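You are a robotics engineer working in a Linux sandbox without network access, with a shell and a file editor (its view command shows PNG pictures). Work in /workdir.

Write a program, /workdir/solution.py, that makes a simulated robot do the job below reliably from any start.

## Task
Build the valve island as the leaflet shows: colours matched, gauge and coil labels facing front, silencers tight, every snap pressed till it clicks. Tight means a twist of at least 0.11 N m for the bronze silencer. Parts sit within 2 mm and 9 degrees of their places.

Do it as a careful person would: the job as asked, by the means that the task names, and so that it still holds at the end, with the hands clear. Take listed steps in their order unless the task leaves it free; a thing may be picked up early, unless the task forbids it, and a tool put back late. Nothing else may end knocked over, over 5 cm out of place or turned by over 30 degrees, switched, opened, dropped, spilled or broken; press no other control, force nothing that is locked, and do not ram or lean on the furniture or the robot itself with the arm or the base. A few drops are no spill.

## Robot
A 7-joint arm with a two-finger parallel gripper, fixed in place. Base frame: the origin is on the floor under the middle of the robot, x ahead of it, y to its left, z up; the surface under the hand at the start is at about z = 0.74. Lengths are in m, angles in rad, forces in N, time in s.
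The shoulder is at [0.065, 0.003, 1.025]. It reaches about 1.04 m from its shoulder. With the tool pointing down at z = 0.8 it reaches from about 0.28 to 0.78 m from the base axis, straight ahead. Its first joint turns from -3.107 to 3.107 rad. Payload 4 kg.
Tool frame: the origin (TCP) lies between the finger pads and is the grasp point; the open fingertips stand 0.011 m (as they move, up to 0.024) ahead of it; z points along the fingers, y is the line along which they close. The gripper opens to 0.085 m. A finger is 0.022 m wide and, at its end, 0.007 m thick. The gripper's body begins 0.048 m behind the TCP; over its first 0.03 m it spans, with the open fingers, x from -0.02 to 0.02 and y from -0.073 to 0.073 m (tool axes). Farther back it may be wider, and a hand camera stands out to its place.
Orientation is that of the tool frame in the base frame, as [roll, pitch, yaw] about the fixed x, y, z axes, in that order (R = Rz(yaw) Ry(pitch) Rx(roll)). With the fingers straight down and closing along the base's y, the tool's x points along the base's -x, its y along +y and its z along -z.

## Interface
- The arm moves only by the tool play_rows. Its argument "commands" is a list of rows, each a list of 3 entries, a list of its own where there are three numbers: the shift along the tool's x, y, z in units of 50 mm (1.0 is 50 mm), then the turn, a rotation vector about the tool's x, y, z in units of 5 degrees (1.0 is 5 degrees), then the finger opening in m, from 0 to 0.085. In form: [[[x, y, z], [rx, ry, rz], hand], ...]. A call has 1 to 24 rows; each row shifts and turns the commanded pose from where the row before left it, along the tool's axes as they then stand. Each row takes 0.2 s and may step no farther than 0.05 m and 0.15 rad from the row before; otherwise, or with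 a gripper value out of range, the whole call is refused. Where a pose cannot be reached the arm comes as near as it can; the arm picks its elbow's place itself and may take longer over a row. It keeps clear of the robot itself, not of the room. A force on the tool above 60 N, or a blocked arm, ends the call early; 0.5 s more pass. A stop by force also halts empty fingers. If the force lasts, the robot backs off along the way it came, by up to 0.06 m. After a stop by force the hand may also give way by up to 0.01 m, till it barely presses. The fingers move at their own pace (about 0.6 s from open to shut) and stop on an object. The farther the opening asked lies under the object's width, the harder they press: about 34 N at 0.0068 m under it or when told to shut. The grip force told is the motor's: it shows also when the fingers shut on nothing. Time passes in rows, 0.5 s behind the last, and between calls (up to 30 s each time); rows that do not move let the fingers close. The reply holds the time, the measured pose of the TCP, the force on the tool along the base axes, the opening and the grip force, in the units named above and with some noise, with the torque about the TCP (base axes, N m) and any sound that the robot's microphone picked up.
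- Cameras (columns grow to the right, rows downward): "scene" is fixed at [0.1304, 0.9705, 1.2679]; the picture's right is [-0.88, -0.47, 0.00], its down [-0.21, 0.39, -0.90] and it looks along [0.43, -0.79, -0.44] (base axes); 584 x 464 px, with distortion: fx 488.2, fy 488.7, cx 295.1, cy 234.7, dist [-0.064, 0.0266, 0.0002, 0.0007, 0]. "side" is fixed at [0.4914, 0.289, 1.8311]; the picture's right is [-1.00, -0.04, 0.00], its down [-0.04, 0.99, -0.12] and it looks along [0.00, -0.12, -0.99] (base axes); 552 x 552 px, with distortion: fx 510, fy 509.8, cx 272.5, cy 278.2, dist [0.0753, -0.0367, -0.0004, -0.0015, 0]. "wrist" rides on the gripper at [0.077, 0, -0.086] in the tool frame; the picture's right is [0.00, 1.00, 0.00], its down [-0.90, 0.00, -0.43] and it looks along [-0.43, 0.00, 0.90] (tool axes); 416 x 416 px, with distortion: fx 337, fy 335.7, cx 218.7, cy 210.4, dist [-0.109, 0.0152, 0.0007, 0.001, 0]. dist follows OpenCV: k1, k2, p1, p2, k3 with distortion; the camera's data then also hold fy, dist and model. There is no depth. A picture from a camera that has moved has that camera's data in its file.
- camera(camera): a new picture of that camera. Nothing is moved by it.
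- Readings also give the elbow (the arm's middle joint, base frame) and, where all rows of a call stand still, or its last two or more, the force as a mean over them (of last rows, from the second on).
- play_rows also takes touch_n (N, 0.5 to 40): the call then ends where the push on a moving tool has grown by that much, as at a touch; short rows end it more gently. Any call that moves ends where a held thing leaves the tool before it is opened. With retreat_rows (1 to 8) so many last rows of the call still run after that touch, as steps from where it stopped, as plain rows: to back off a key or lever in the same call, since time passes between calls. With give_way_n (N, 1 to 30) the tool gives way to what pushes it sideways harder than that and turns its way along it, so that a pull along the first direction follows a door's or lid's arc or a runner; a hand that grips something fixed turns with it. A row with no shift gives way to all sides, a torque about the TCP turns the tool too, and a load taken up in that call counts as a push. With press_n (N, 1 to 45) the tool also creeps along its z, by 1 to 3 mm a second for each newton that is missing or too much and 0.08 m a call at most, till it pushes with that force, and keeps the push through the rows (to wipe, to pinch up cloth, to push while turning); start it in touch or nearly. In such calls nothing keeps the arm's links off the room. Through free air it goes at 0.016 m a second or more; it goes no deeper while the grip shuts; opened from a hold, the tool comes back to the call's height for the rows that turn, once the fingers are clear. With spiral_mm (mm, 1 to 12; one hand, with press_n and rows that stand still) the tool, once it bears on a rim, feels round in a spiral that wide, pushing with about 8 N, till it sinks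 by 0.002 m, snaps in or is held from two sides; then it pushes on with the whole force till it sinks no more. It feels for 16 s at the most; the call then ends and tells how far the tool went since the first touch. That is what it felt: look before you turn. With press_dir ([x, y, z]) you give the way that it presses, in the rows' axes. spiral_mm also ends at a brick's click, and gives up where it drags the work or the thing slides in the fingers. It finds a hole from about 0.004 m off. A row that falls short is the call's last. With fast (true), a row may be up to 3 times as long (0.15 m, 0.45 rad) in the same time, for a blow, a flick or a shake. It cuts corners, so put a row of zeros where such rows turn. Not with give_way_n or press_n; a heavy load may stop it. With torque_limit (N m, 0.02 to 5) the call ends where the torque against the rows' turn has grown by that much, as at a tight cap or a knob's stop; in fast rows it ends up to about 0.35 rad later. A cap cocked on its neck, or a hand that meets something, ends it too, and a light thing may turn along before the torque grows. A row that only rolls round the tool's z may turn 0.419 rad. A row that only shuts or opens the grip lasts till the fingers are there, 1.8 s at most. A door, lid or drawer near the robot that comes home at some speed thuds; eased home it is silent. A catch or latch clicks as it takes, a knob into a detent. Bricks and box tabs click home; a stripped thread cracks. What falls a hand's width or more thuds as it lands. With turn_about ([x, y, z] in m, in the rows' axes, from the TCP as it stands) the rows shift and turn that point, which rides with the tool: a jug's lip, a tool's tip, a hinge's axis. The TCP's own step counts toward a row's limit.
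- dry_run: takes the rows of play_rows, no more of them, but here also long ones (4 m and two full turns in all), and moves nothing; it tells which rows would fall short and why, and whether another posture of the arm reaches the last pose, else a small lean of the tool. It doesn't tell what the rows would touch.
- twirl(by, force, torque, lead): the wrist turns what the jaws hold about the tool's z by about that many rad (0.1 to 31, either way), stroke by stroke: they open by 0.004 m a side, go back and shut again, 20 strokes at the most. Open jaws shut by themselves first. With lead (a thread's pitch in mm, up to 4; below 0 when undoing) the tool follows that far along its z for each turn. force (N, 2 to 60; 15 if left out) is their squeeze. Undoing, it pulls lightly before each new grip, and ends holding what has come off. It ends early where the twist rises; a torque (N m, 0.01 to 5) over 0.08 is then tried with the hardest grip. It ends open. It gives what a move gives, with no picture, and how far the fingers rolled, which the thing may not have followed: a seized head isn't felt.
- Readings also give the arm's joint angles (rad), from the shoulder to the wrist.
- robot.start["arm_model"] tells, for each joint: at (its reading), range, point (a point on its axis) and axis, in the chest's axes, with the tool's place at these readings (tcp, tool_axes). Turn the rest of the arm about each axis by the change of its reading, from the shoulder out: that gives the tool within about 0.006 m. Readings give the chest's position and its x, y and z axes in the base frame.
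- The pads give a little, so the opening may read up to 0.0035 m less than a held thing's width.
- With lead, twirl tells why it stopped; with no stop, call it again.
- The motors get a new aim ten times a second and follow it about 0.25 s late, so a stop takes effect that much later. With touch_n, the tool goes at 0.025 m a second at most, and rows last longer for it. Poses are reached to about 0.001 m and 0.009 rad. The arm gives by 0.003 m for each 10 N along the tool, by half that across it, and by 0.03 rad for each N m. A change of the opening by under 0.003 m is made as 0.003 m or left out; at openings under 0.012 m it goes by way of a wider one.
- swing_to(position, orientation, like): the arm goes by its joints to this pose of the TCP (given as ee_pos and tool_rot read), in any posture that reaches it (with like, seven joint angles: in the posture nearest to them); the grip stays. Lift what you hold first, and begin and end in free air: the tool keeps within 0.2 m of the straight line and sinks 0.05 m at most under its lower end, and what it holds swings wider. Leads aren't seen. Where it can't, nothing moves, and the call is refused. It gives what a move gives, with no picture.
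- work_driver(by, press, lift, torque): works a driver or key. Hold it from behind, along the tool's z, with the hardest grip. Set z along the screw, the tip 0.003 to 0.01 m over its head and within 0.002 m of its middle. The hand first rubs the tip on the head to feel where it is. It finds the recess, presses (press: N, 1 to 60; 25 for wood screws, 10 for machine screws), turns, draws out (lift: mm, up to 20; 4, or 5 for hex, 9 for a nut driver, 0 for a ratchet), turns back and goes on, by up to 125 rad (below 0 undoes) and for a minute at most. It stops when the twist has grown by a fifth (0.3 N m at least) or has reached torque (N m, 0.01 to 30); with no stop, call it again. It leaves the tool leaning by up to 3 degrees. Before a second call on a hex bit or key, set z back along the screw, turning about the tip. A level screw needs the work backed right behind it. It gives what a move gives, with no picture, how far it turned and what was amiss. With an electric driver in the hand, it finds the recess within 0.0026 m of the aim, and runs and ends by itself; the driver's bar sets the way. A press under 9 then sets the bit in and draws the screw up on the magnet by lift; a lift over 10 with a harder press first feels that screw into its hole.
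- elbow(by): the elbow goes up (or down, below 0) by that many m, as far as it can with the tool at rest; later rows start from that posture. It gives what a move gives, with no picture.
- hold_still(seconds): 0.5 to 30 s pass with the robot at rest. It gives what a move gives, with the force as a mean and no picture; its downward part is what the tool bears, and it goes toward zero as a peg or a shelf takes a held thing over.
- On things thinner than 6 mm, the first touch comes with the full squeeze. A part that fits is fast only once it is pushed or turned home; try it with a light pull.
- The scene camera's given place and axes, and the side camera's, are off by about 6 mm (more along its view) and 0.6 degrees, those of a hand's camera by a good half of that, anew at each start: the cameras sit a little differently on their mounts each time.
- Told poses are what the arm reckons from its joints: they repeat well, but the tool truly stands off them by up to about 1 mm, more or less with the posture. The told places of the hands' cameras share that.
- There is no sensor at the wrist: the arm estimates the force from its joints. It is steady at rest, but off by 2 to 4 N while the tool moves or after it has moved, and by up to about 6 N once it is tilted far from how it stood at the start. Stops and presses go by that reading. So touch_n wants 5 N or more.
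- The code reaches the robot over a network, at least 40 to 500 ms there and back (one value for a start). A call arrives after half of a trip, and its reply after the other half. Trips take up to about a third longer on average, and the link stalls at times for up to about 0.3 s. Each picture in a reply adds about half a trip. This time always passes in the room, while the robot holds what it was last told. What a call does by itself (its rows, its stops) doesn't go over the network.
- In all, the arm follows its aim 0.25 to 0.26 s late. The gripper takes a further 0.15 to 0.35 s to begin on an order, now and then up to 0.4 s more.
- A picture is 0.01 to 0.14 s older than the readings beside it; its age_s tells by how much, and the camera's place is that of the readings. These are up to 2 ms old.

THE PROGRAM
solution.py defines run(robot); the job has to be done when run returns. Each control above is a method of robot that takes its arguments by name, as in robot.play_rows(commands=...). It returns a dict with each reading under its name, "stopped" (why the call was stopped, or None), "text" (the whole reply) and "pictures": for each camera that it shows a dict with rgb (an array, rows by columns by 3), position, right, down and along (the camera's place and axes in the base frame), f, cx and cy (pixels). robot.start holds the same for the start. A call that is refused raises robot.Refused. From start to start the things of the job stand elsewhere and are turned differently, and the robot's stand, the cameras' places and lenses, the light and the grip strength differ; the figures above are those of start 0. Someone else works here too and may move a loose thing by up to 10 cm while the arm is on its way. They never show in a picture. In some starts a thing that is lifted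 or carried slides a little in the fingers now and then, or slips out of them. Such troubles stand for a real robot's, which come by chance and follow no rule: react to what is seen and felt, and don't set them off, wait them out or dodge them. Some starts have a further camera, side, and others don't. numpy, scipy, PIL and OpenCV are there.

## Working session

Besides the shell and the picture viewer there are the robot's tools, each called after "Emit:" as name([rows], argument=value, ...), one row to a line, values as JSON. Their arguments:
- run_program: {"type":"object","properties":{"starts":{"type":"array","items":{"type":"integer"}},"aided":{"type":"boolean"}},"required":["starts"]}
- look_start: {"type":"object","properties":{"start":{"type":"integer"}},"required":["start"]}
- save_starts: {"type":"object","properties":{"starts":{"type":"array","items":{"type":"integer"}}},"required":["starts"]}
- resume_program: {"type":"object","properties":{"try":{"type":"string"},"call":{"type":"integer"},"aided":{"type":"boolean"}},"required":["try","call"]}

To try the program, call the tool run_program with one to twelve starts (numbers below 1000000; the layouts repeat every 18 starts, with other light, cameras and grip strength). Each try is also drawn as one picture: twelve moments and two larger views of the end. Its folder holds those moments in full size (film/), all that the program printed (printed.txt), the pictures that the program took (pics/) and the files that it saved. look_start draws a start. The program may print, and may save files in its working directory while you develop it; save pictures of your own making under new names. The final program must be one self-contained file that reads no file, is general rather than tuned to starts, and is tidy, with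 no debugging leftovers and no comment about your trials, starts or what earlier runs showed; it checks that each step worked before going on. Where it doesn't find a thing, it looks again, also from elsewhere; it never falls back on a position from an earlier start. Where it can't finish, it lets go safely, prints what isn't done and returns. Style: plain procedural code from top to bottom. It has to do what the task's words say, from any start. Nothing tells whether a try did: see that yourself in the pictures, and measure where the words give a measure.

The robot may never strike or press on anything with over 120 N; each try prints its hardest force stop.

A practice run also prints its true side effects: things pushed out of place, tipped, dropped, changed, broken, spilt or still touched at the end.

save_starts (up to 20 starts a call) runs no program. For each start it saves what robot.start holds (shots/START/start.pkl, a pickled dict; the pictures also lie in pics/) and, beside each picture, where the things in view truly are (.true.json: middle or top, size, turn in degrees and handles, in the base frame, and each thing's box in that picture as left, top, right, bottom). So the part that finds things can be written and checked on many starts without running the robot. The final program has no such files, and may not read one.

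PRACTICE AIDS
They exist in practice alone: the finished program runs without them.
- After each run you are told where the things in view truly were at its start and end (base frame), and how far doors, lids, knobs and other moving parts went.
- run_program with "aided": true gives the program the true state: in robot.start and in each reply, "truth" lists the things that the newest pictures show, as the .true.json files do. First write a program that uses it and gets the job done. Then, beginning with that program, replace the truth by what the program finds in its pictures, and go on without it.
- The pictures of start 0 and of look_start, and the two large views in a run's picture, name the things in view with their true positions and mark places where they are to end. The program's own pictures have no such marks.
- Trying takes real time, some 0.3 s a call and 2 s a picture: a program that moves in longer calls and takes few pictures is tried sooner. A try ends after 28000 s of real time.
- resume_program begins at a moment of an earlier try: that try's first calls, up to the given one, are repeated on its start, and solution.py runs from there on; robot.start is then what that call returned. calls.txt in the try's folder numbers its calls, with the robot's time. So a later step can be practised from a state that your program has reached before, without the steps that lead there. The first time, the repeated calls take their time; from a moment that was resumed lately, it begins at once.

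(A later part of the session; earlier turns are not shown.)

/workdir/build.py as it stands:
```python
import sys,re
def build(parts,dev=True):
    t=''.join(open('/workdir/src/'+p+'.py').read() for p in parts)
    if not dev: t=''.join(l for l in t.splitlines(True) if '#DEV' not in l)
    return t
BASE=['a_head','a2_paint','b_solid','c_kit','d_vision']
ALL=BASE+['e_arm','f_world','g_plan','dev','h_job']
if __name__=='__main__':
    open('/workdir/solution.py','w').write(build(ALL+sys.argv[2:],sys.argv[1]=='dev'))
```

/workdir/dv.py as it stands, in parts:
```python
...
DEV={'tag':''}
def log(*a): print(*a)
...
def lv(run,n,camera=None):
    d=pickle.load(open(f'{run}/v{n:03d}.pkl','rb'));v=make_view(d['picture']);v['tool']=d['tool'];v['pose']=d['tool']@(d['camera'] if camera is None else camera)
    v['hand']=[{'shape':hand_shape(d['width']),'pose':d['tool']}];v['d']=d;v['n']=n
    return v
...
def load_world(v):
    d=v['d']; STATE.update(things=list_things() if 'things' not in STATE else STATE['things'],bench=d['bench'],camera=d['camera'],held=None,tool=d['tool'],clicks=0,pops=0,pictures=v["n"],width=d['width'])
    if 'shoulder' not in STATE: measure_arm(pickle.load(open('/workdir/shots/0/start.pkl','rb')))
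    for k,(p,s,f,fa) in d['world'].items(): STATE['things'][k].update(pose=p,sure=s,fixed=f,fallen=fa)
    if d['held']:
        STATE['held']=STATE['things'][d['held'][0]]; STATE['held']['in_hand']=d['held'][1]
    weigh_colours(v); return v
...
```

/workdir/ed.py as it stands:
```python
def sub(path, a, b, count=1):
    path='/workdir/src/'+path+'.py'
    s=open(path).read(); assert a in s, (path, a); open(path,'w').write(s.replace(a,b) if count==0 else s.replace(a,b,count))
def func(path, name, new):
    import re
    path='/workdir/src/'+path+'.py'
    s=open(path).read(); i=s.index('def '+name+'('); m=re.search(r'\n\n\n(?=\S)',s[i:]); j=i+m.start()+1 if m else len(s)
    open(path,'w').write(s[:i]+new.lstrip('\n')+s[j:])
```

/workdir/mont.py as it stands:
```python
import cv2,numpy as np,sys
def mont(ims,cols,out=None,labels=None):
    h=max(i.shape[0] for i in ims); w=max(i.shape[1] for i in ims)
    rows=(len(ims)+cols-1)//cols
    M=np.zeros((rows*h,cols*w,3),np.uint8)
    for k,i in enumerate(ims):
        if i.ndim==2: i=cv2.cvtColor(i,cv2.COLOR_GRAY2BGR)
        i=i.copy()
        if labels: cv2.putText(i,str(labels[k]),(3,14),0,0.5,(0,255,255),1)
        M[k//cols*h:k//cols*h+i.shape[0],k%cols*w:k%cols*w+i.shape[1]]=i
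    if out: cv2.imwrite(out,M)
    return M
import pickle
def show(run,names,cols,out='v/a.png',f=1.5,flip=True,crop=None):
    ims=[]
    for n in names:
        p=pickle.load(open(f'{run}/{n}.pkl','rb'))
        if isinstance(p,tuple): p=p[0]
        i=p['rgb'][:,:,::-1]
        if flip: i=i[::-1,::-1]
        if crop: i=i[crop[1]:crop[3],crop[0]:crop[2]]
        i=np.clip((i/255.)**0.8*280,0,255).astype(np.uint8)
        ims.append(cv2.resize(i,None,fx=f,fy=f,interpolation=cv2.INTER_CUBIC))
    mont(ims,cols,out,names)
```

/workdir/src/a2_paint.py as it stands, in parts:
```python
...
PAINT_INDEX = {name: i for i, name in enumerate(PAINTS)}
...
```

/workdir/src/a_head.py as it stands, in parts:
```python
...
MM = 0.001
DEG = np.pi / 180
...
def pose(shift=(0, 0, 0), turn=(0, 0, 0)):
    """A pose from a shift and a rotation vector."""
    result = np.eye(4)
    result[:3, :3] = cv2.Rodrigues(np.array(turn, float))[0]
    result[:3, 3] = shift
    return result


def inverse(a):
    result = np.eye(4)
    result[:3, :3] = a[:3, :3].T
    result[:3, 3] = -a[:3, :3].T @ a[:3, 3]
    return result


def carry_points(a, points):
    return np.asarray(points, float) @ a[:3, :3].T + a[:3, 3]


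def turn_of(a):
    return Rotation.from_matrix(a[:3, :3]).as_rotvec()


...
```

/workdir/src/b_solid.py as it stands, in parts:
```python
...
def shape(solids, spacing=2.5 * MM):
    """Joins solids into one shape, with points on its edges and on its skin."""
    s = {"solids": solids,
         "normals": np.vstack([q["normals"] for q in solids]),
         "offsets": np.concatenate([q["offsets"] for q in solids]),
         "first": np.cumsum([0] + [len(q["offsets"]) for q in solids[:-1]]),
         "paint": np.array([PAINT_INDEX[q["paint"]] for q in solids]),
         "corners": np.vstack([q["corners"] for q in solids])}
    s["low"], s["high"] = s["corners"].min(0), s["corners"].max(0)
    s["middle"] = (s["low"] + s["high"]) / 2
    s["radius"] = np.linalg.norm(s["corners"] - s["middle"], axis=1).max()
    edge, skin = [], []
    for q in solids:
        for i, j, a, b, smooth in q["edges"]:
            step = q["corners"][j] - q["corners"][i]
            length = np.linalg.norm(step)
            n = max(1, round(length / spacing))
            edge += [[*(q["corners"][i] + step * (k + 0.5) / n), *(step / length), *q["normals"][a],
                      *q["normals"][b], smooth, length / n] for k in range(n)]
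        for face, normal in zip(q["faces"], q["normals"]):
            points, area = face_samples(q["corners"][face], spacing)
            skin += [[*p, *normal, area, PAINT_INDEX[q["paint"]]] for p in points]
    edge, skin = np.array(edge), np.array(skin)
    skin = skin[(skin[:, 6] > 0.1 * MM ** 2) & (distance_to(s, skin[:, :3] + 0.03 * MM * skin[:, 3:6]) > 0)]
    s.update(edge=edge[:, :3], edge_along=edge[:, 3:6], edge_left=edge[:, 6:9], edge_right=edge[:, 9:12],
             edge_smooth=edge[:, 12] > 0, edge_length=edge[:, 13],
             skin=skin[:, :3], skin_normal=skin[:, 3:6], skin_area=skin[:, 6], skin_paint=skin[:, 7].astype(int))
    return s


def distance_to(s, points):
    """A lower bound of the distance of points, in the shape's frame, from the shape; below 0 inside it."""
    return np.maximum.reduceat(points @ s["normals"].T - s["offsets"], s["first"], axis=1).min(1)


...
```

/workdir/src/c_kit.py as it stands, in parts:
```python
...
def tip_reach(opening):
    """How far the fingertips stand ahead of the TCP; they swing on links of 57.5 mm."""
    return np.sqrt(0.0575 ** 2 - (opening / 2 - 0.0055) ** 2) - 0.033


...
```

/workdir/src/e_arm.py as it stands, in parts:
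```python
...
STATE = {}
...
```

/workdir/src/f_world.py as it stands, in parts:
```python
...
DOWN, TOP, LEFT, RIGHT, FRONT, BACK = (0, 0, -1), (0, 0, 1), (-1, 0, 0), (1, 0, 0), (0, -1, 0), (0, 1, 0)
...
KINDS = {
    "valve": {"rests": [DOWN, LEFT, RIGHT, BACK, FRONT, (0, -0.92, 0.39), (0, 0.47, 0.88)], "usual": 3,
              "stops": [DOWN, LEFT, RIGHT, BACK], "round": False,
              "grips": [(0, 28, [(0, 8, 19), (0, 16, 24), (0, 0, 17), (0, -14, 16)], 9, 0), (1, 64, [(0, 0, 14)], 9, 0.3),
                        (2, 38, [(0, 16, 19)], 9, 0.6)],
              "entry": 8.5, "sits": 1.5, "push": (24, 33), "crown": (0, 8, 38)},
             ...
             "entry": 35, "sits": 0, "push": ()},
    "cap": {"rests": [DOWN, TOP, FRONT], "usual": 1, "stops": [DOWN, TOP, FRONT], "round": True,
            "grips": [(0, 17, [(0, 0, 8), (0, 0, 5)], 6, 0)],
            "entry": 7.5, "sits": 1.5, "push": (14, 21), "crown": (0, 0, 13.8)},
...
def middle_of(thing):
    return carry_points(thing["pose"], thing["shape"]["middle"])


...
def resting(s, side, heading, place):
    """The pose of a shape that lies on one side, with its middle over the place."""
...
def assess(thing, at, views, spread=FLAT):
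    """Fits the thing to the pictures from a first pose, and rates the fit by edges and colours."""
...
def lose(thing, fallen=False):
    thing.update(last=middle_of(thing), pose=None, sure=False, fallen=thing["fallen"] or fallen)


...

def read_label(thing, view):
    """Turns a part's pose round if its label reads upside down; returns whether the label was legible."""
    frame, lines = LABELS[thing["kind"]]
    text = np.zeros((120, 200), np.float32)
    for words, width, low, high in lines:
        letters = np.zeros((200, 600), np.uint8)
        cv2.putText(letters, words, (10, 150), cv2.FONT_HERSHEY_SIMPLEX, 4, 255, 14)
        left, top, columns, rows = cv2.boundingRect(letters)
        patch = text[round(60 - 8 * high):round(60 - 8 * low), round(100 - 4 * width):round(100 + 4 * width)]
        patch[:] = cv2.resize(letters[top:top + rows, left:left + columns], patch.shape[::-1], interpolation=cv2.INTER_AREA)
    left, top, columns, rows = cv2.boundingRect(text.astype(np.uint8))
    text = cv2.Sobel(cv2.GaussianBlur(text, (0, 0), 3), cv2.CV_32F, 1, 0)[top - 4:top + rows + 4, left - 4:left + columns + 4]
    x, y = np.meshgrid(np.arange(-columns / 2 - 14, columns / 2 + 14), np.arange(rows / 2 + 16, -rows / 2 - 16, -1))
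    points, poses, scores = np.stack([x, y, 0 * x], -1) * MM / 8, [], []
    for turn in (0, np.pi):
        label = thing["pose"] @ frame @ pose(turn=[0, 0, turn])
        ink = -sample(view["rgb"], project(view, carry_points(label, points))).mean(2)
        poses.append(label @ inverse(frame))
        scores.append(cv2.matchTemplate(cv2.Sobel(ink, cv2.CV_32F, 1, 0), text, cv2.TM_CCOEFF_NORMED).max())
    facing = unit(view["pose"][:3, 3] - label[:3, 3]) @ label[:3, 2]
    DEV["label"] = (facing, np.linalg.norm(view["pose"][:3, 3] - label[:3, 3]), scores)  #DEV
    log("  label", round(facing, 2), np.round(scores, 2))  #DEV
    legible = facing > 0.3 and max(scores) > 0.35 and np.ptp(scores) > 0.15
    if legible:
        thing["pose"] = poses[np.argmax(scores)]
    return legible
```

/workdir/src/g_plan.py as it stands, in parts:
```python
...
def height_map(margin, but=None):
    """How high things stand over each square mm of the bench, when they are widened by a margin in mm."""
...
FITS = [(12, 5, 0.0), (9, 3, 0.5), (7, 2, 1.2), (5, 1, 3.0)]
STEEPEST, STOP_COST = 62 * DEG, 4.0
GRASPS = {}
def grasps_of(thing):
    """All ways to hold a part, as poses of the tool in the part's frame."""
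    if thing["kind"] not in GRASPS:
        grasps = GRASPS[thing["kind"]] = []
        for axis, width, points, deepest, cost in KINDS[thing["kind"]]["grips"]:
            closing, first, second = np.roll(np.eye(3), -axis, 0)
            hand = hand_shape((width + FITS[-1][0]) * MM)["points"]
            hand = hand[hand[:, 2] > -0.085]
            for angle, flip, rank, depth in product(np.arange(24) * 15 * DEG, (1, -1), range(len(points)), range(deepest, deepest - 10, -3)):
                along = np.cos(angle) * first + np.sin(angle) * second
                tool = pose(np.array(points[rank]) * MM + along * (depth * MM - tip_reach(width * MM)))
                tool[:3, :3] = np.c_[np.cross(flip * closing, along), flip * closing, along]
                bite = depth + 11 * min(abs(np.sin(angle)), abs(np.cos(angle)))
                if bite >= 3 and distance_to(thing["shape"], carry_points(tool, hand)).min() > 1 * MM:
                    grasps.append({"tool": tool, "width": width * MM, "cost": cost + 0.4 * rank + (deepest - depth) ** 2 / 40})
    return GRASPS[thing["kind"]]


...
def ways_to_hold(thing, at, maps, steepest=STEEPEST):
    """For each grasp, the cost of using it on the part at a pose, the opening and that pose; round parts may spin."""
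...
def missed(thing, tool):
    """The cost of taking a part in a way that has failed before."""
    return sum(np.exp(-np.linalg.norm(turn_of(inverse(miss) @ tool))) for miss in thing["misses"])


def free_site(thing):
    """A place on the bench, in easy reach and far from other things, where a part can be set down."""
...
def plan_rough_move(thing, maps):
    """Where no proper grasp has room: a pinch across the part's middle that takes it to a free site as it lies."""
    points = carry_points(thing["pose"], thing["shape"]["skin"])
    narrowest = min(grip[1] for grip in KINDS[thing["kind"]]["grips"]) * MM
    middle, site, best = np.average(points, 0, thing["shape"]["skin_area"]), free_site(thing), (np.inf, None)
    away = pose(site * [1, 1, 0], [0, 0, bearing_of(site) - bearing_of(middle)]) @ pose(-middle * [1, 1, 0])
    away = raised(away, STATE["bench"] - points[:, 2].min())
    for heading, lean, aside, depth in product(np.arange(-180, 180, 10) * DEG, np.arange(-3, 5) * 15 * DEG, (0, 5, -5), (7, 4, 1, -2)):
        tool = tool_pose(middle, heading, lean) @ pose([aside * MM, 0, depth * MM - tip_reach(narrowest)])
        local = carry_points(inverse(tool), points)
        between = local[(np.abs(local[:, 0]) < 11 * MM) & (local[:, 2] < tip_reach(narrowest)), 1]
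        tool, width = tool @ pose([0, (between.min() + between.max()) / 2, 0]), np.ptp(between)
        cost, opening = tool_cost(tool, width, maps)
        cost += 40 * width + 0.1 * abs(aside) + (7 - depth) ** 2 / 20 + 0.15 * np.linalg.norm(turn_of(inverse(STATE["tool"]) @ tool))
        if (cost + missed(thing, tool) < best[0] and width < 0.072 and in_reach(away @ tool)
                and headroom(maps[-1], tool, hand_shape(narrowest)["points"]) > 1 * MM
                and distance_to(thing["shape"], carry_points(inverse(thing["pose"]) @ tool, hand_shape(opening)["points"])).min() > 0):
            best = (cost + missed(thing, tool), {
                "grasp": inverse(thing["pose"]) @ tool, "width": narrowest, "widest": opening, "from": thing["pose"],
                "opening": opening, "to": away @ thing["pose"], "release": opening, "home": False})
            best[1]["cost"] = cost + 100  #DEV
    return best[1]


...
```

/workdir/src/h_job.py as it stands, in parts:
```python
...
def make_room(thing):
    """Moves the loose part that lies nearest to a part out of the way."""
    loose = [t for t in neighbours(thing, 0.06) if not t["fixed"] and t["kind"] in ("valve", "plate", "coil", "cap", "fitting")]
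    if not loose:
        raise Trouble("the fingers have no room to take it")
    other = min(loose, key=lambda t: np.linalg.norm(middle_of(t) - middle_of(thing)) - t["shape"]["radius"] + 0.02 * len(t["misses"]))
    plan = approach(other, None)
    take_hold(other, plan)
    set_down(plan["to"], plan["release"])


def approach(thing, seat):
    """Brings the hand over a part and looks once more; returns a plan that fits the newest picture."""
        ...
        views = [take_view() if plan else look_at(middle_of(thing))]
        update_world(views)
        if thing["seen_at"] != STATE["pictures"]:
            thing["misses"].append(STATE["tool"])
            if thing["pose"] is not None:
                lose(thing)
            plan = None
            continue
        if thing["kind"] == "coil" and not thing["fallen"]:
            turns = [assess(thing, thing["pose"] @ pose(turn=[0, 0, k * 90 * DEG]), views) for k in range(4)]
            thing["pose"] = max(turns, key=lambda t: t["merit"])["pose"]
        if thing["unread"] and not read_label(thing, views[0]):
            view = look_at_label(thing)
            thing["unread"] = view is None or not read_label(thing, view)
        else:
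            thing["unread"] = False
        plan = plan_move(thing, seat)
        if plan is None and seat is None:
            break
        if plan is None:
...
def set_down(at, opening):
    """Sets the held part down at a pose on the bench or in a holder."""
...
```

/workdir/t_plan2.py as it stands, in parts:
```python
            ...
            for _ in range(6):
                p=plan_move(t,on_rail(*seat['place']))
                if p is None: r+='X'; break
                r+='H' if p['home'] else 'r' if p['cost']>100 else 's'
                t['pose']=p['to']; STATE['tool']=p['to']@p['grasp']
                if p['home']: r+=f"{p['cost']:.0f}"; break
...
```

View /workdir/v/a.png

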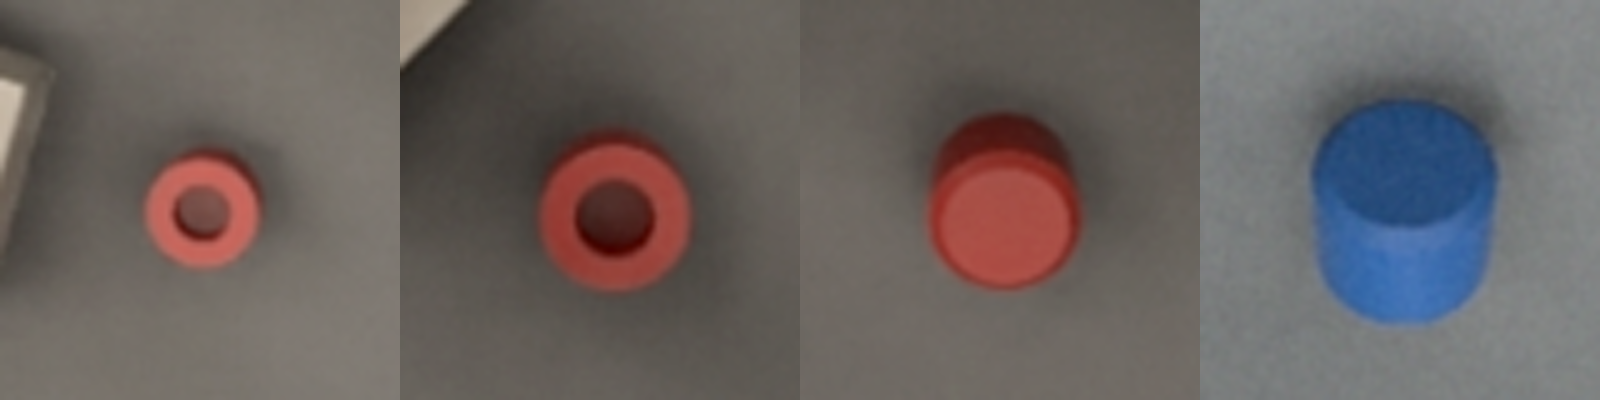

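```bash
cd /workdir && python - <<'E'
from ed import *
G='g_plan';H='h_job';F='f_world'
sub('b_solid','''    skin = skin[(skin[:, 6] > 0.1 * MM ** 2) & (distance_to(s, skin[:, :3] + 0.03 * MM * skin[:, 3:6]) > 0)]
''','''    skin = skin[(skin[:, 6] > 0.1 * MM ** 2) & (skin[:, 7] != PAINT_INDEX["hole"])]
    skin = skin[distance_to(s, skin[:, :3] + 0.03 * MM * skin[:, 3:6]) > 0]
''')
sub(G,'range(deepest, deepest - 10, -3)','range(deepest, -1, -3)')
sub(G,'''                if bite >= 3 and distance_to(thing["shape"], carry_points(tool, hand)).min() > 1 * MM:
''','''                x, y, z = carry_points(inverse(tool), s["skin"]).T / MM
                held_area = s["skin_area"][(np.abs(x) < 11) & (np.abs(y) > width / 2 - 0.6) & (z < tip_reach(width * MM) / MM)].sum()
                if bite >= 3 and held_area > 50 * MM ** 2 and distance_to(s, carry_points(tool, hand)).min() > 1 * MM:
''')
sub(G,'''        grasps = GRASPS[thing["kind"]] = []
''','''        s, grasps = thing["shape"], GRASPS.setdefault(thing["kind"], [])
''')
func(G,'plan_move','''
def stops_of(thing, seat):
    """Poses in which a part can be let go on its way, each with the pose in which it then comes to rest."""
    kind, site, stops = KINDS[thing["kind"]], free_site(thing), []
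    for side in kind["stops"]:
        rest = max(kind["rests"], key=lambda r: np.dot(r, side))
        for turn in [0] if kind["round"] and side in (DOWN, TOP) else np.arange(8) * 45 * DEG:
            if side == DOWN and "stand" in kind:
                stops.append([seat @ pose(turn=[0, 0, turn])] * 2)
            else:
                stops.append([resting(thing["shape"], s, turn_of(seat)[2] + turn, site) for s in (side, rest)])
    return stops


def plan_move(thing, seat):
    """The best next move for a part: to its seat, or to a stop from which it can be taken better.

    Without a seat the part is only moved out of the way. None if the fingers have no room."""
    grasps = grasps_of(thing)
    maps = [height_map(margin, thing) for _, margin, _ in FITS]
    if seat is None:
        return plan_rough_move(thing, maps)
    own = np.array([g["cost"] for g in grasps])
    start, picks = ways_to_hold(thing, thing["pose"], maps)
    for k in np.flatnonzero(np.isfinite(start)):
        tool = picks[k][0] @ grasps[k]["tool"]
        start[k] += own[k] + 0.15 * np.linalg.norm(turn_of(inverse(STATE["tool"]) @ tool)) + missed(thing, tool)
    end, details = ways_to_hold(thing, seat, maps, STEEPEST if thing["kind"] in ("silencer", "gauge", "fitting") else 32 * DEG)
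    totals, ends, steady = [start + 1.5 * end + (np.inf if thing["unread"] else 0)], [details], [True]
    if totals[0].min() > STOP_COST + 2 and np.isfinite(start).any():
        put, take = [], []
        for released, settled in stops_of(thing, seat):
            costs, details = ways_to_hold(thing, released, maps)
            ends.append(details)
            steady.append(np.allclose(released, settled))
            put.append(costs + STOP_COST)
            take.append(own + (costs if steady[-1] else ways_to_hold(thing, settled, maps)[0]))
        between = np.array([np.min(costs + put, 1) for costs in take])
        onward = np.min(take + 1.5 * end, 1)
        for _ in range(2):
            onward = np.minimum(onward, (between + onward).min(1))
        totals += list(start + put + onward[:, None])
    stop, k = np.unravel_index(np.argmin(totals), np.shape(totals))
    if not np.isfinite(totals[stop][k]):
        return plan_rough_move(thing, maps)
    return {"grasp": grasps[k]["tool"], "width": grasps[k]["width"], "widest": grasps[k]["width"] + 2.5 * MM,
            "from": picks[k][0], "opening": picks[k][1], "to": ends[stop][k][0], "release": ends[stop][k][1],
            "cost": totals[stop][k],  #DEV
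            "home": stop == 0, "steady": steady[stop]}
''')
sub(G,'"release": opening, "home": False})','"release": opening, "home": False, "steady": True})')
sub(F,'''"stops": [DOWN, TOP, FRONT], "round": True,
''','''"stops": [DOWN, (0, -0.5, -0.87), FRONT, (0, -0.91, 0.42)], "round": True,
''')
sub(H,'''            set_down(plan["to"], plan["release"])
    raise''','''            set_down(plan["to"], plan["release"])
        if not plan["steady"]:
            lose(thing, fallen=True)
    raise''')
sub(H,'''        if thing["kind"] == "coil" and not thing["fallen"]:
            turns = [assess(thing, thing["pose"] @ pose(turn=[0, 0, k * 90 * DEG]), views) for k in range(4)]
            thing["pose"] = max(turns, key=lambda t: t["merit"])["pose"]
''','''        tell_from_twins(thing, views)
''')
sub(F,'''def read_label(''','''def tell_from_twins(thing, views):
    """A coil looks much the same when it is turned, and a cap when it is turned over: takes the pose that fits best."""
    twins = []
    if thing["kind"] == "coil" and not thing["fallen"]:
        twins = [pose(turn=[0, 0, k * 90 * DEG]) for k in range(4)]
    if thing["kind"] == "cap" and thing["fallen"]:
        twins = [pose(), pose(2 * thing["shape"]["middle"], [np.pi, 0, 0])]
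    if twins:
        trials = [assess(thing, thing["pose"] @ twin, views) for twin in twins]
        log("  twins", np.round([t["merit"] for t in trials], 2))  #DEV
        thing["pose"] = max(trials, key=lambda t: t["merit"])["pose"]


def read_label(''')
E
cat > /tmp/a.py <<'E'
exec(open('/workdir/dv.py').read())
for run,ns,name in [('017_start78',(56,58,71,72,73,78,83,88,89,90,91,92),'red cap'),('017_start78',(65,66,67,68,69),'green cap'),('017_start81',(53,55,57,59,61,63),'blue cap')]:
  for n in ns:
    v=load_world(lv('/workdir/runs/'+run,n)); t=STATE['things'][name]
    if t['pose'] is None: continue
    t['fallen']=True; tr=[ (q['centre'],q['tilt']) for q in v['d']['truth'] if name.split()[0]+' coil cap' in q['name']]
    print(n,middle_of(t).round(3),round(t['pose'][2,2],1),tr,end=''); tell_from_twins(t,[v])
E
python /tmp/a.py
sed -i "s/t\['pose'\]=p\['to'\]; STATE/print('      ',dev_tool(p['from']@p['grasp']),dev_tool(p['to']@p['grasp']),(carry_points(p['grasp'],[0,0,tip_reach(p['width'])])*1000).round(),p['to'][2,2].round(2)) if os.environ.get('V') else 0; t['pose']=p['to'] if p['steady'] else resting(t['shape'],max(KINDS[t['kind']]['rests'],key=lambda r:-p['to'][2,:3]@r),np.arctan2(p['to'][1,0],p['to'][0,0]),middle_of(dict(t,pose=p['to']))*[1,1,0]+[0,0,STATE['bench']]); STATE/" t_plan2.py; V=1 REP=2 python t_plan2.py 12 1 "red cap"
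```

```text
56 [0.717 0.229 0.747] 1.0 [([0.717, 0.228, 0.747], 0)]  twins [1.97 1.79]
58 [0.723 0.265 0.747] 1.0 [([0.723, 0.265, 0.747], 180)]  twins [1.59 1.93]
71 [0.723 0.265 0.747] 1.0 [([0.724, 0.265, 0.747], 180)]  twins [0. 0.]
72 [0.723 0.265 0.747] 1.0 [([0.724, 0.265, 0.747], 180)]  twins [0. 0.]
73 [0.723 0.265 0.747] 1.0 [([0.724, 0.265, 0.747], 180)]  twins [0. 0.]
90 [0.664 0.186 0.749] -0.0 [([0.664, 0.186, 0.748], 90)]  twins [1.96 1.66]
92 [0.438 0.296 0.749] 0.0 [([0.439, 0.297, 0.748], 90)]  twins [1.97 1.76]
65 [ 0.72  -0.187  0.747] 1.0 [([0.72, -0.187, 0.747], 0)]  twins [0. 0.]
66 [ 0.72  -0.187  0.747] 1.0 [([0.72, -0.187, 0.747], 0)]  twins [1.88 1.66]
68 [ 0.718 -0.189  0.747] 1.0 [([0.719, -0.189, 0.747], 0)]  twins [1.95 1.66]
53 [0.46  0.146 0.747] 1.0 [([0.46, 0.146, 0.747], 0)]  twins [2.06 1.9 ]
55 [0.458 0.12  0.748] 0.0 [([0.458, 0.12, 0.748], 90)]  twins [1.98 1.78]
57 [0.457 0.113 0.748] -0.0 [([0.457, 0.112, 0.748], 90)]  twins [1.99 1.8 ]
59 [0.471 0.051 0.748] -0.0 [([0.47, 0.051, 0.748], 90)]  twins [1.97 1.73]
61 [ 0.517 -0.148  0.748] 0.0 [([0.517, -0.148, 0.748], 90)]  twins [1.88 1.59]
63 [ 0.536 -0.132  0.748] -0.0 [([0.536, -0.132, 0.748], 90)]  twins [2.05 1.82]
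       h19 l-0 h30 l0 [ 0. -0.  2.] 1.0
       h11 l-0 h30 l0 [ 0. -0.  2.] 1.0
red cap (0, 0, -1) ['H1(1s)', 'H1(1s)']
       h-17 l-30 h-45 l35 [0. 0. 5.] -0.42
       h-15 l-30 h-45 l35 [0. 0. 5.] -0.42
       h-15 l-30 h-45 l35 [0. 0. 5.] -0.42
       h-15 l-30 h-45 l35 [0. 0. 5.] -0.42
       h-15 l-30 h-45 l35 [0. 0. 5.] -0.42
       h-15 l-30 h-45 l35 [0. 0. 5.] -0.42
       h-20 l-30 h-45 l35 [0. 0. 5.] -0.42
       h-15 l-30 h-45 l35 [0. 0. 5.] -0.42
       h-15 l-30 h-45 l35 [0. 0. 5.] -0.42
       h-15 l-30 h-45 l35 [0. 0. 5.] -0.42
       h-15 l-30 h-45 l35 [0. 0. 5.] -0.42
       h-15 l-30 h-45 l35 [0. 0. 5.] -0.42
red cap (0, 0, 1) ['ssssss(78s)', 'ssssss(93s)']
       h29 l-0 h-45 l-0 [0. 6. 8.] 0.0
       h-45 l30 h-45 l-30 [0. 0. 5.] 0.87
       h15 l-0 h30 l0 [ 0. -0.  2.] 1.0
       h73 l30 h-45 l-30 [0. 0. 5.] 0.87
       h15 l-0 h30 l0 [ 0. -0.  2.] 1.0
red cap (0, -1, 0) ['ssH1(35s)', 'sH1(18s)']
```

```bash
cd /workdir && ls && wc -l src/* && cat t_plan2.py && cat src/x_drop.py
```

```text
body.py
build.py
cal9.pkl
camlib.py
dv.py
ed.py
ev.sh
geom.py
good_016.py
lg.sh
lib0.py
lib1.py
m1.py
m2.py
m3.py
mont.py
pics
runs
shots
solution.py
src
start0
t_det.py
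t_fall.py
t_fit.py
t_fit2.py
t_fit3.py
t_fit4.py
t_grip.py
t_grip2.py
t_grip3.py
t_lab.py
t_p2.py
t_paint.py
t_plan.py
t_plan2.py
v
   25 src/a2_paint.py
   60 src/a_head.py
  112 src/b_solid.py
  116 src/c_kit.py
  145 src/d_vision.py
   30 src/dev.py
  155 src/e_arm.py
  469 src/f_world.py
  222 src/g_plan.py
  460 src/h_job.py
   19 src/x_drop.py
   97 src/x_exp.py
   17 src/x_res.py
   30 src/x_run.py
 1957 total
exec(open('/workdir/t_plan.py').read().split("def dry")[0])
rng=np.random.default_rng(int(sys.argv[2]) if len(sys.argv)>2 else 0)
n=int(sys.argv[1])
names=sys.argv[3:] or ['blanking plate','red valve','coil 1','red cap','silencer 1','gauge','fitting']
for name in names:
    for side in KINDS[list_things()[name]['kind']]['rests']:
        res=[]
        for rep in range(int(os.environ.get("REP",3))):
            world(n); t=STATE['things'][name]
            seats=sum(leaflet_steps(),[])
            for s in seats:
                p=choose_part(s)
                if (s['kind'],s['paint'])==(t['kind'],t['paint']): seat=s; break
                p['pose']=on_rail(*s['place']); p['fixed']=True
            if side==DOWN and 'stand' in KINDS[t['kind']]: break
            home=middle_of(t); 
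            for _ in range(100):
                t['pose']=resting(t['shape'],side,rng.uniform(-3.14,3.14),np.array([*(home[:2]+rng.normal(0,.035,2)),STATE['bench']]))
                hm=height_map(1,t); x,y=cells_of(carry_points(t['pose'],t['shape']['skin'])).T
                if hm[y,x].max()<STATE['bench']+.001: break
            t['fallen']=True; r=''; t0=time.time()
            for _ in range(6):
                p=plan_move(t,on_rail(*seat['place']))
                if p is None: r+='X'; break
                r+='H' if p['home'] else 'r' if p['cost']>100 else 's'
                print('      ',dev_tool(p['from']@p['grasp']),dev_tool(p['to']@p['grasp']),(carry_points(p['grasp'],[0,0,tip_reach(p['width'])])*1000).round(),p['to'][2,2].round(2)) if os.environ.get('V') else 0; t['pose']=p['to'] if p['steady'] else resting(t['shape'],max(KINDS[t['kind']]['rests'],key=lambda r:-p['to'][2,:3]@r),np.arctan2(p['to'][1,0],p['to'][0,0]),middle_of(dict(t,pose=p['to']))*[1,1,0]+[0,0,STATE['bench']]); STATE['tool']=p['to']@p['grasp']
                if p['home']: r+=f"{p['cost']:.0f}"; break
            res.append(r+f'({time.time()-t0:.0f}s)')
        print(name,side,res,flush=True)


_travel, _take_hold = travel, take_hold
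def take_hold(thing, plan):
    _take_hold(thing, plan)
    if "rng" not in DEV:
        DEV["rng"] = np.random.default_rng(int(STATE["robot"].start["pictures"]["wrist"]["rgb"].sum()))
        r = DEV["rng"]
        DEV["drops"] = [f"{r.choice(COLOURS)} valve", f"coil {r.integers(1, 5)}", f"{r.choice(COLOURS)} cap", f"silencer {r.integers(1, 3)}", "gauge", "fitting", "blanking plate"]
        DEV["drops"] = [d for d, p in zip(DEV["drops"], DROP_P) if r.random() < p]
        log("DROPS", DEV["drops"])
    if thing["name"] in DEV["drops"]:
        r = DEV["rng"]; DEV["drops"].remove(thing["name"])
        up = raised(STATE["tool"], r.uniform(0.045, 0.08))
        move(up, step=0.01)
        move(up @ pose(turn=r.normal(0, 0.2, 3)))
        log("DROP", thing["name"])
        o = STATE["opening"]; STATE["opening"] = min(0.085, STATE["width"] + 0.012); play(still_rows(3)); STATE["opening"] = o; play(still_rows(4))
DROP_P = [0.5, 0.6, 0.5, 0.5, 0.5, 0.5, 0.3]
```

```bash
cd /workdir && cat src/g_plan.py
```

```text
# ---------------------------------------------------------------- room for the hand

MAP_CORNER, MAP_SIZE = np.array([-0.1, -1.0]), np.array([1500, 2200])
TALLEST_PART, TRAVEL_MARGIN = 60 * MM, 12


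def cells_of(points):
    return np.clip((points[:, :2] - MAP_CORNER) / MM + 0.5, 0, MAP_SIZE - 1).astype(np.int32)


def height_map(margin, but=None):
    """How high things stand over each square mm of the bench, when they are widened by a margin in mm."""
    heights = np.full(MAP_SIZE[::-1], STATE["bench"], np.float32)
    things = [t for t in STATE["things"].values() if t["pose"] is not None and t is not but]
    solids = [carry_points(t["pose"], q["corners"]) for t in things for q in t["shape"]["solids"] if not q["flat"]]
    for corners in sorted(solids, key=lambda c: c[:, 2].max()):
        outline = cv2.convexHull(cells_of(corners))
        cv2.fillConvexPoly(heights, outline, corners[:, 2].max())
        cv2.polylines(heights, [outline], True, corners[:, 2].max(), 2 * margin)
    return heights


def headroom(heights, tool, points):
    """By how much points that ride with the tool stand above the map."""
    points = carry_points(tool, points)
    x, y = cells_of(points).T
    return (points[:, 2] - heights[y, x]).min()


def moving_points():
    held = STATE["held"]
    if held:
        skin = np.vstack([held["shape"]["skin"], held["shape"]["corners"]])
        return np.vstack([hand_shape(held["width"])["points"], carry_points(held["in_hand"], skin)])
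    return np.vstack([hand_shape(opening)["points"] for opening in (0.02, FULL_OPENING)])


def way_between(start, goal):
    """Poses along a straight line, turning the way round that the wrist allows; every fourth is a row's end."""
    headings = [bearing_of(a[:3, 3]) + wrapped(heading_of(a) - bearing_of(a[:3, 3])) for a in (start, goal)]
    first, last = (pose(turn=[0, 0, -h]) @ placed(a, 0) for a, h in zip((start, goal), headings))
    tilt, turn, shift = turn_of(last @ inverse(first)), headings[1] - headings[0], (goal - start)[:3, 3]
    rows = int(max(np.linalg.norm(shift) / 0.04, np.hypot(turn, np.linalg.norm(tilt)) / 0.13)) + 1
    return [pose(start[:3, 3] + s * shift, [0, 0, headings[0] + s * turn]) @ pose(turn=s * tilt) @ first
            for s in np.arange(1, 4 * rows + 1) / (4 * rows)]


def lifted_clear(way, heights, points):
    """The ends of the way's rows, lifted so that the hand rises, passes over everything and sinks again."""
    needed = np.array([a[2, 3] + max(0, TRAVEL_MARGIN * MM - headroom(heights, a, points)) for a in way])
    levels = np.array([needed[max(0, k - 3):k + 4].max() for k in range(0, len(way), 4)])
    levels = np.minimum(np.maximum.accumulate(levels), np.maximum.accumulate(levels[::-1])[::-1])
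    return [raised(a, level - a[2, 3]) for a, level in zip(way[::4], levels)] + [raised(way[-1], needed[-1] - way[-1][2, 3])]


def travel(goal):
    """Takes the tool to the goal, or as low above it as is safe; empty fingers open on the way."""
    heights, points = np.maximum(height_map(TRAVEL_MARGIN), STATE["bench"] + TALLEST_PART), moving_points()
    start = STATE["tool"]
    middle = (start + goal)[:3, 3] / 2
    nearer = pose(STATE["shoulder"], [0, 0, bearing_of(middle)]) @ pose([0.45, 0, 0])
    heading = np.mean([wrapped(heading_of(a) - bearing_of(a[:3, 3])) for a in (start, goal)]) + bearing_of(middle)
    via = tool_pose([*nearer[:2, 3], middle[2]], heading)
    way = lifted_clear([start] + way_between(start, goal), heights, points)
    if not all(in_reach(a) for a in way[2:-2]):
        log("  detour")  #DEV
        way = lifted_clear([start] + way_between(start, via) + way_between(via, goal), heights, points)
    if way[0][2, 3] > start[2, 3] + 4 * MM:
        move(raised(start, min(way[0][2, 3] - start[2, 3], 0.02)), step=0.01)
        move(way[0], step=0.025)
    if not STATE["held"]:
        STATE["opening"] = FULL_OPENING
    reply = move(*way[1:])
    off = inverse(way[-1]) @ STATE["tool"]
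    if np.linalg.norm(off[:3, 3]) > 0.012 or np.linalg.norm(turn_of(off)) > 0.06:
        raise Trouble(f"the arm did not get there ({reply['stopped']})")


# ---------------------------------------------------------------- choosing a grasp

# From roomy to tight: how much wider than the part the fingers open, their margin to other things, and the cost.
FITS = [(12, 5, 0.0), (9, 3, 0.5), (7, 2, 1.2), (5, 1, 3.0)]
STEEPEST, STOP_COST = 62 * DEG, 4.0
GRASPS = {}


def grasps_of(thing):
    """All ways to hold a part, as poses of the tool in the part's frame."""
    if thing["kind"] not in GRASPS:
        s, grasps = thing["shape"], GRASPS.setdefault(thing["kind"], [])
        for axis, width, points, deepest, cost in KINDS[thing["kind"]]["grips"]:
            closing, first, second = np.roll(np.eye(3), -axis, 0)
            hand = hand_shape((width + FITS[-1][0]) * MM)["points"]
            hand = hand[hand[:, 2] > -0.085]
            for angle, flip, rank, depth in product(np.arange(24) * 15 * DEG, (1, -1), range(len(points)), range(deepest, -1, -3)):
                along = np.cos(angle) * first + np.sin(angle) * second
                tool = pose(np.array(points[rank]) * MM + along * (depth * MM - tip_reach(width * MM)))
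                tool[:3, :3] = np.c_[np.cross(flip * closing, along), flip * closing, along]
                bite = depth + 11 * min(abs(np.sin(angle)), abs(np.cos(angle)))
                x, y, z = carry_points(inverse(tool), s["skin"]).T / MM
                held_area = s["skin_area"][(np.abs(x) < 11) & (np.abs(y) > width / 2 - 0.6) & (z < tip_reach(width * MM) / MM)].sum()
                if bite >= 3 and held_area > 50 * MM ** 2 and distance_to(s, carry_points(tool, hand)).min() > 1 * MM:
                    grasps.append({"tool": tool, "width": width * MM, "cost": cost + 0.4 * rank + (deepest - depth) ** 2 / 40})
    return GRASPS[thing["kind"]]


def tool_cost(tool, width, maps, steepest=STEEPEST):
    """How awkward it is to have the hand at a pose round a part of this width, and how far it can open there."""
    lean = np.arccos(min(1, -tool[2, 2]))
    if lean < steepest and abs(tool[2, 1]) < 0.4 and in_reach(tool) and in_reach(raised(tool, 0.07)):
        twist = wrapped(heading_of(tool) - bearing_of(tool[:3, 3]))
        for (spare, _, cost), heights in zip(FITS, maps):
            if all(headroom(heights, tool, hand_shape(w)["points"]) > 1.4 * MM for w in (width, width + spare * MM)):
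                return cost + (lean / 0.6) ** 2 + (twist / 2.5) ** 2 + 10 * tool[2, 1] ** 2, width + spare * MM
    return np.inf, width


def ways_to_hold(thing, at, maps, steepest=STEEPEST):
    """For each grasp, the cost of using it on the part at a pose, the opening and that pose; round parts may spin."""
    grasps = grasps_of(thing)
    costs, details = np.full(len(grasps), np.inf), [None] * len(grasps)
    axes = np.array([g["tool"][:3, :3] for g in grasps])
    for spin in np.arange(24) * 15 * DEG if KINDS[thing["kind"]]["round"] else [0]:
        a = at @ pose(turn=[0, 0, spin])
        rise = a[2, :3] @ axes
        for k in np.flatnonzero((rise[:, 2] < -np.cos(steepest)) & (np.abs(rise[:, 1]) < 0.4)):
            cost, opening = tool_cost(a @ grasps[k]["tool"], grasps[k]["width"], maps, steepest)
            if cost < costs[k]:
                costs[k], details[k] = cost, (a, opening)
    return costs, details


def missed(thing, tool):
    """The cost of taking a part in a way that has failed before."""
    return sum(np.exp(-np.linalg.norm(turn_of(inverse(miss) @ tool))) for miss in thing["misses"])


def free_site(thing):
    """A place on the bench, in easy reach and far from other things, where a part can be set down."""
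    room = cv2.distanceTransform((height_map(1, thing) < STATE["bench"] + 1 * MM).astype(np.uint8), cv2.DIST_L2, 5) * MM
    spots = np.array([pose(turn=[0, 0, bearing])[:3, 0] * radius + STATE["shoulder"]
                      for bearing in np.arange(-44, 59, 2) * DEG for radius in np.arange(0.36, 0.6, 0.02)])
    spots[:, 2] = STATE["bench"]
    spots = spots[on_work_area(spots) & (spots[:, 0] > 0.34)]
    x, y = cells_of(spots).T
    radius = np.linalg.norm((spots - STATE["shoulder"])[:, :2], axis=1)
    return spots[np.argmax(np.minimum(room[y, x], 0.1) - 0.15 * np.abs(radius - 0.48)
                           - 0.05 * np.linalg.norm(spots - middle_of(thing), axis=1))]


def plan_rough_move(thing, maps):
    """Where no proper grasp has room: a pinch across the part's middle that takes it to a free site as it lies."""
    points = carry_points(thing["pose"], thing["shape"]["skin"])
    narrowest = min(grip[1] for grip in KINDS[thing["kind"]]["grips"]) * MM
    middle, site, best = np.average(points, 0, thing["shape"]["skin_area"]), free_site(thing), (np.inf, None)
    away = pose(site * [1, 1, 0], [0, 0, bearing_of(site) - bearing_of(middle)]) @ pose(-middle * [1, 1, 0])
    away = raised(away, STATE["bench"] - points[:, 2].min())
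    for heading, lean, aside, depth in product(np.arange(-180, 180, 10) * DEG, np.arange(-3, 5) * 15 * DEG, (0, 5, -5), (7, 4, 1, -2)):
        tool = tool_pose(middle, heading, lean) @ pose([aside * MM, 0, depth * MM - tip_reach(narrowest)])
        local = carry_points(inverse(tool), points)
        between = local[(np.abs(local[:, 0]) < 11 * MM) & (local[:, 2] < tip_reach(narrowest)), 1]
        tool, width = tool @ pose([0, (between.min() + between.max()) / 2, 0]), np.ptp(between)
        cost, opening = tool_cost(tool, width, maps)
        cost += 40 * width + 0.1 * abs(aside) + (7 - depth) ** 2 / 20 + 0.15 * np.linalg.norm(turn_of(inverse(STATE["tool"]) @ tool))
        if (cost + missed(thing, tool) < best[0] and width < 0.072 and in_reach(away @ tool)
                and headroom(maps[-1], tool, hand_shape(narrowest)["points"]) > 1 * MM
                and distance_to(thing["shape"], carry_points(inverse(thing["pose"]) @ tool, hand_shape(opening)["points"])).min() > 0):
            best = (cost + missed(thing, tool), {
                "grasp": inverse(thing["pose"]) @ tool, "width": narrowest, "widest": opening, "from": thing["pose"],
                "opening": opening, "to": away @ thing["pose"], "release": opening, "home": False, "steady": True})
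            best[1]["cost"] = cost + 100  #DEV
    return best[1]


def stops_of(thing, seat):
    """Poses in which a part can be let go on its way, each with the pose in which it then comes to rest."""
    kind, site, stops = KINDS[thing["kind"]], free_site(thing), []
    for side in kind["stops"]:
        rest = max(kind["rests"], key=lambda r: np.dot(r, side))
        for turn in [0] if kind["round"] and side in (DOWN, TOP) else np.arange(8) * 45 * DEG:
            if side == DOWN and "stand" in kind:
                stops.append([seat @ pose(turn=[0, 0, turn])] * 2)
            else:
                stops.append([resting(thing["shape"], s, turn_of(seat)[2] + turn, site) for s in (side, rest)])
    return stops


def plan_move(thing, seat):
    """The best next move for a part: to its seat, or to a stop from which it can be taken better.

    Without a seat the part is only moved out of the way. None if the fingers have no room."""
    grasps = grasps_of(thing)
    maps = [height_map(margin, thing) for _, margin, _ in FITS]
    if seat is None:
        return plan_rough_move(thing, maps)
    own = np.array([g["cost"] for g in grasps])
    start, picks = ways_to_hold(thing, thing["pose"], maps)
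    for k in np.flatnonzero(np.isfinite(start)):
        tool = picks[k][0] @ grasps[k]["tool"]
        start[k] += own[k] + 0.15 * np.linalg.norm(turn_of(inverse(STATE["tool"]) @ tool)) + missed(thing, tool)
    end, details = ways_to_hold(thing, seat, maps, STEEPEST if thing["kind"] in ("silencer", "gauge", "fitting") else 32 * DEG)
    totals, ends, steady = [start + 1.5 * end + (np.inf if thing["unread"] else 0)], [details], [True]
    if totals[0].min() > STOP_COST + 2 and np.isfinite(start).any():
        put, take = [], []
        for released, settled in stops_of(thing, seat):
            costs, details = ways_to_hold(thing, released, maps)
            ends.append(details)
            steady.append(np.allclose(released, settled))
            put.append(costs + STOP_COST)
            take.append(own + (costs if steady[-1] else ways_to_hold(thing, settled, maps)[0]))
        between = np.array([np.min(costs + put, 1) for costs in take])
        onward = np.min(take + 1.5 * end, 1)
        for _ in range(2):
            onward = np.minimum(onward, (between + onward).min(1))
        totals += list(start + put + onward[:, None])
    stop, k = np.unravel_index(np.argmin(totals), np.shape(totals))
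    if not np.isfinite(totals[stop][k]):
        return plan_rough_move(thing, maps)
    return {"grasp": grasps[k]["tool"], "width": grasps[k]["width"], "widest": grasps[k]["width"] + 2.5 * MM,
            "from": picks[k][0], "opening": picks[k][1], "to": ends[stop][k][0], "release": ends[stop][k][1],
            "cost": totals[stop][k],  #DEV
            "home": stop == 0, "steady": steady[stop]}
```

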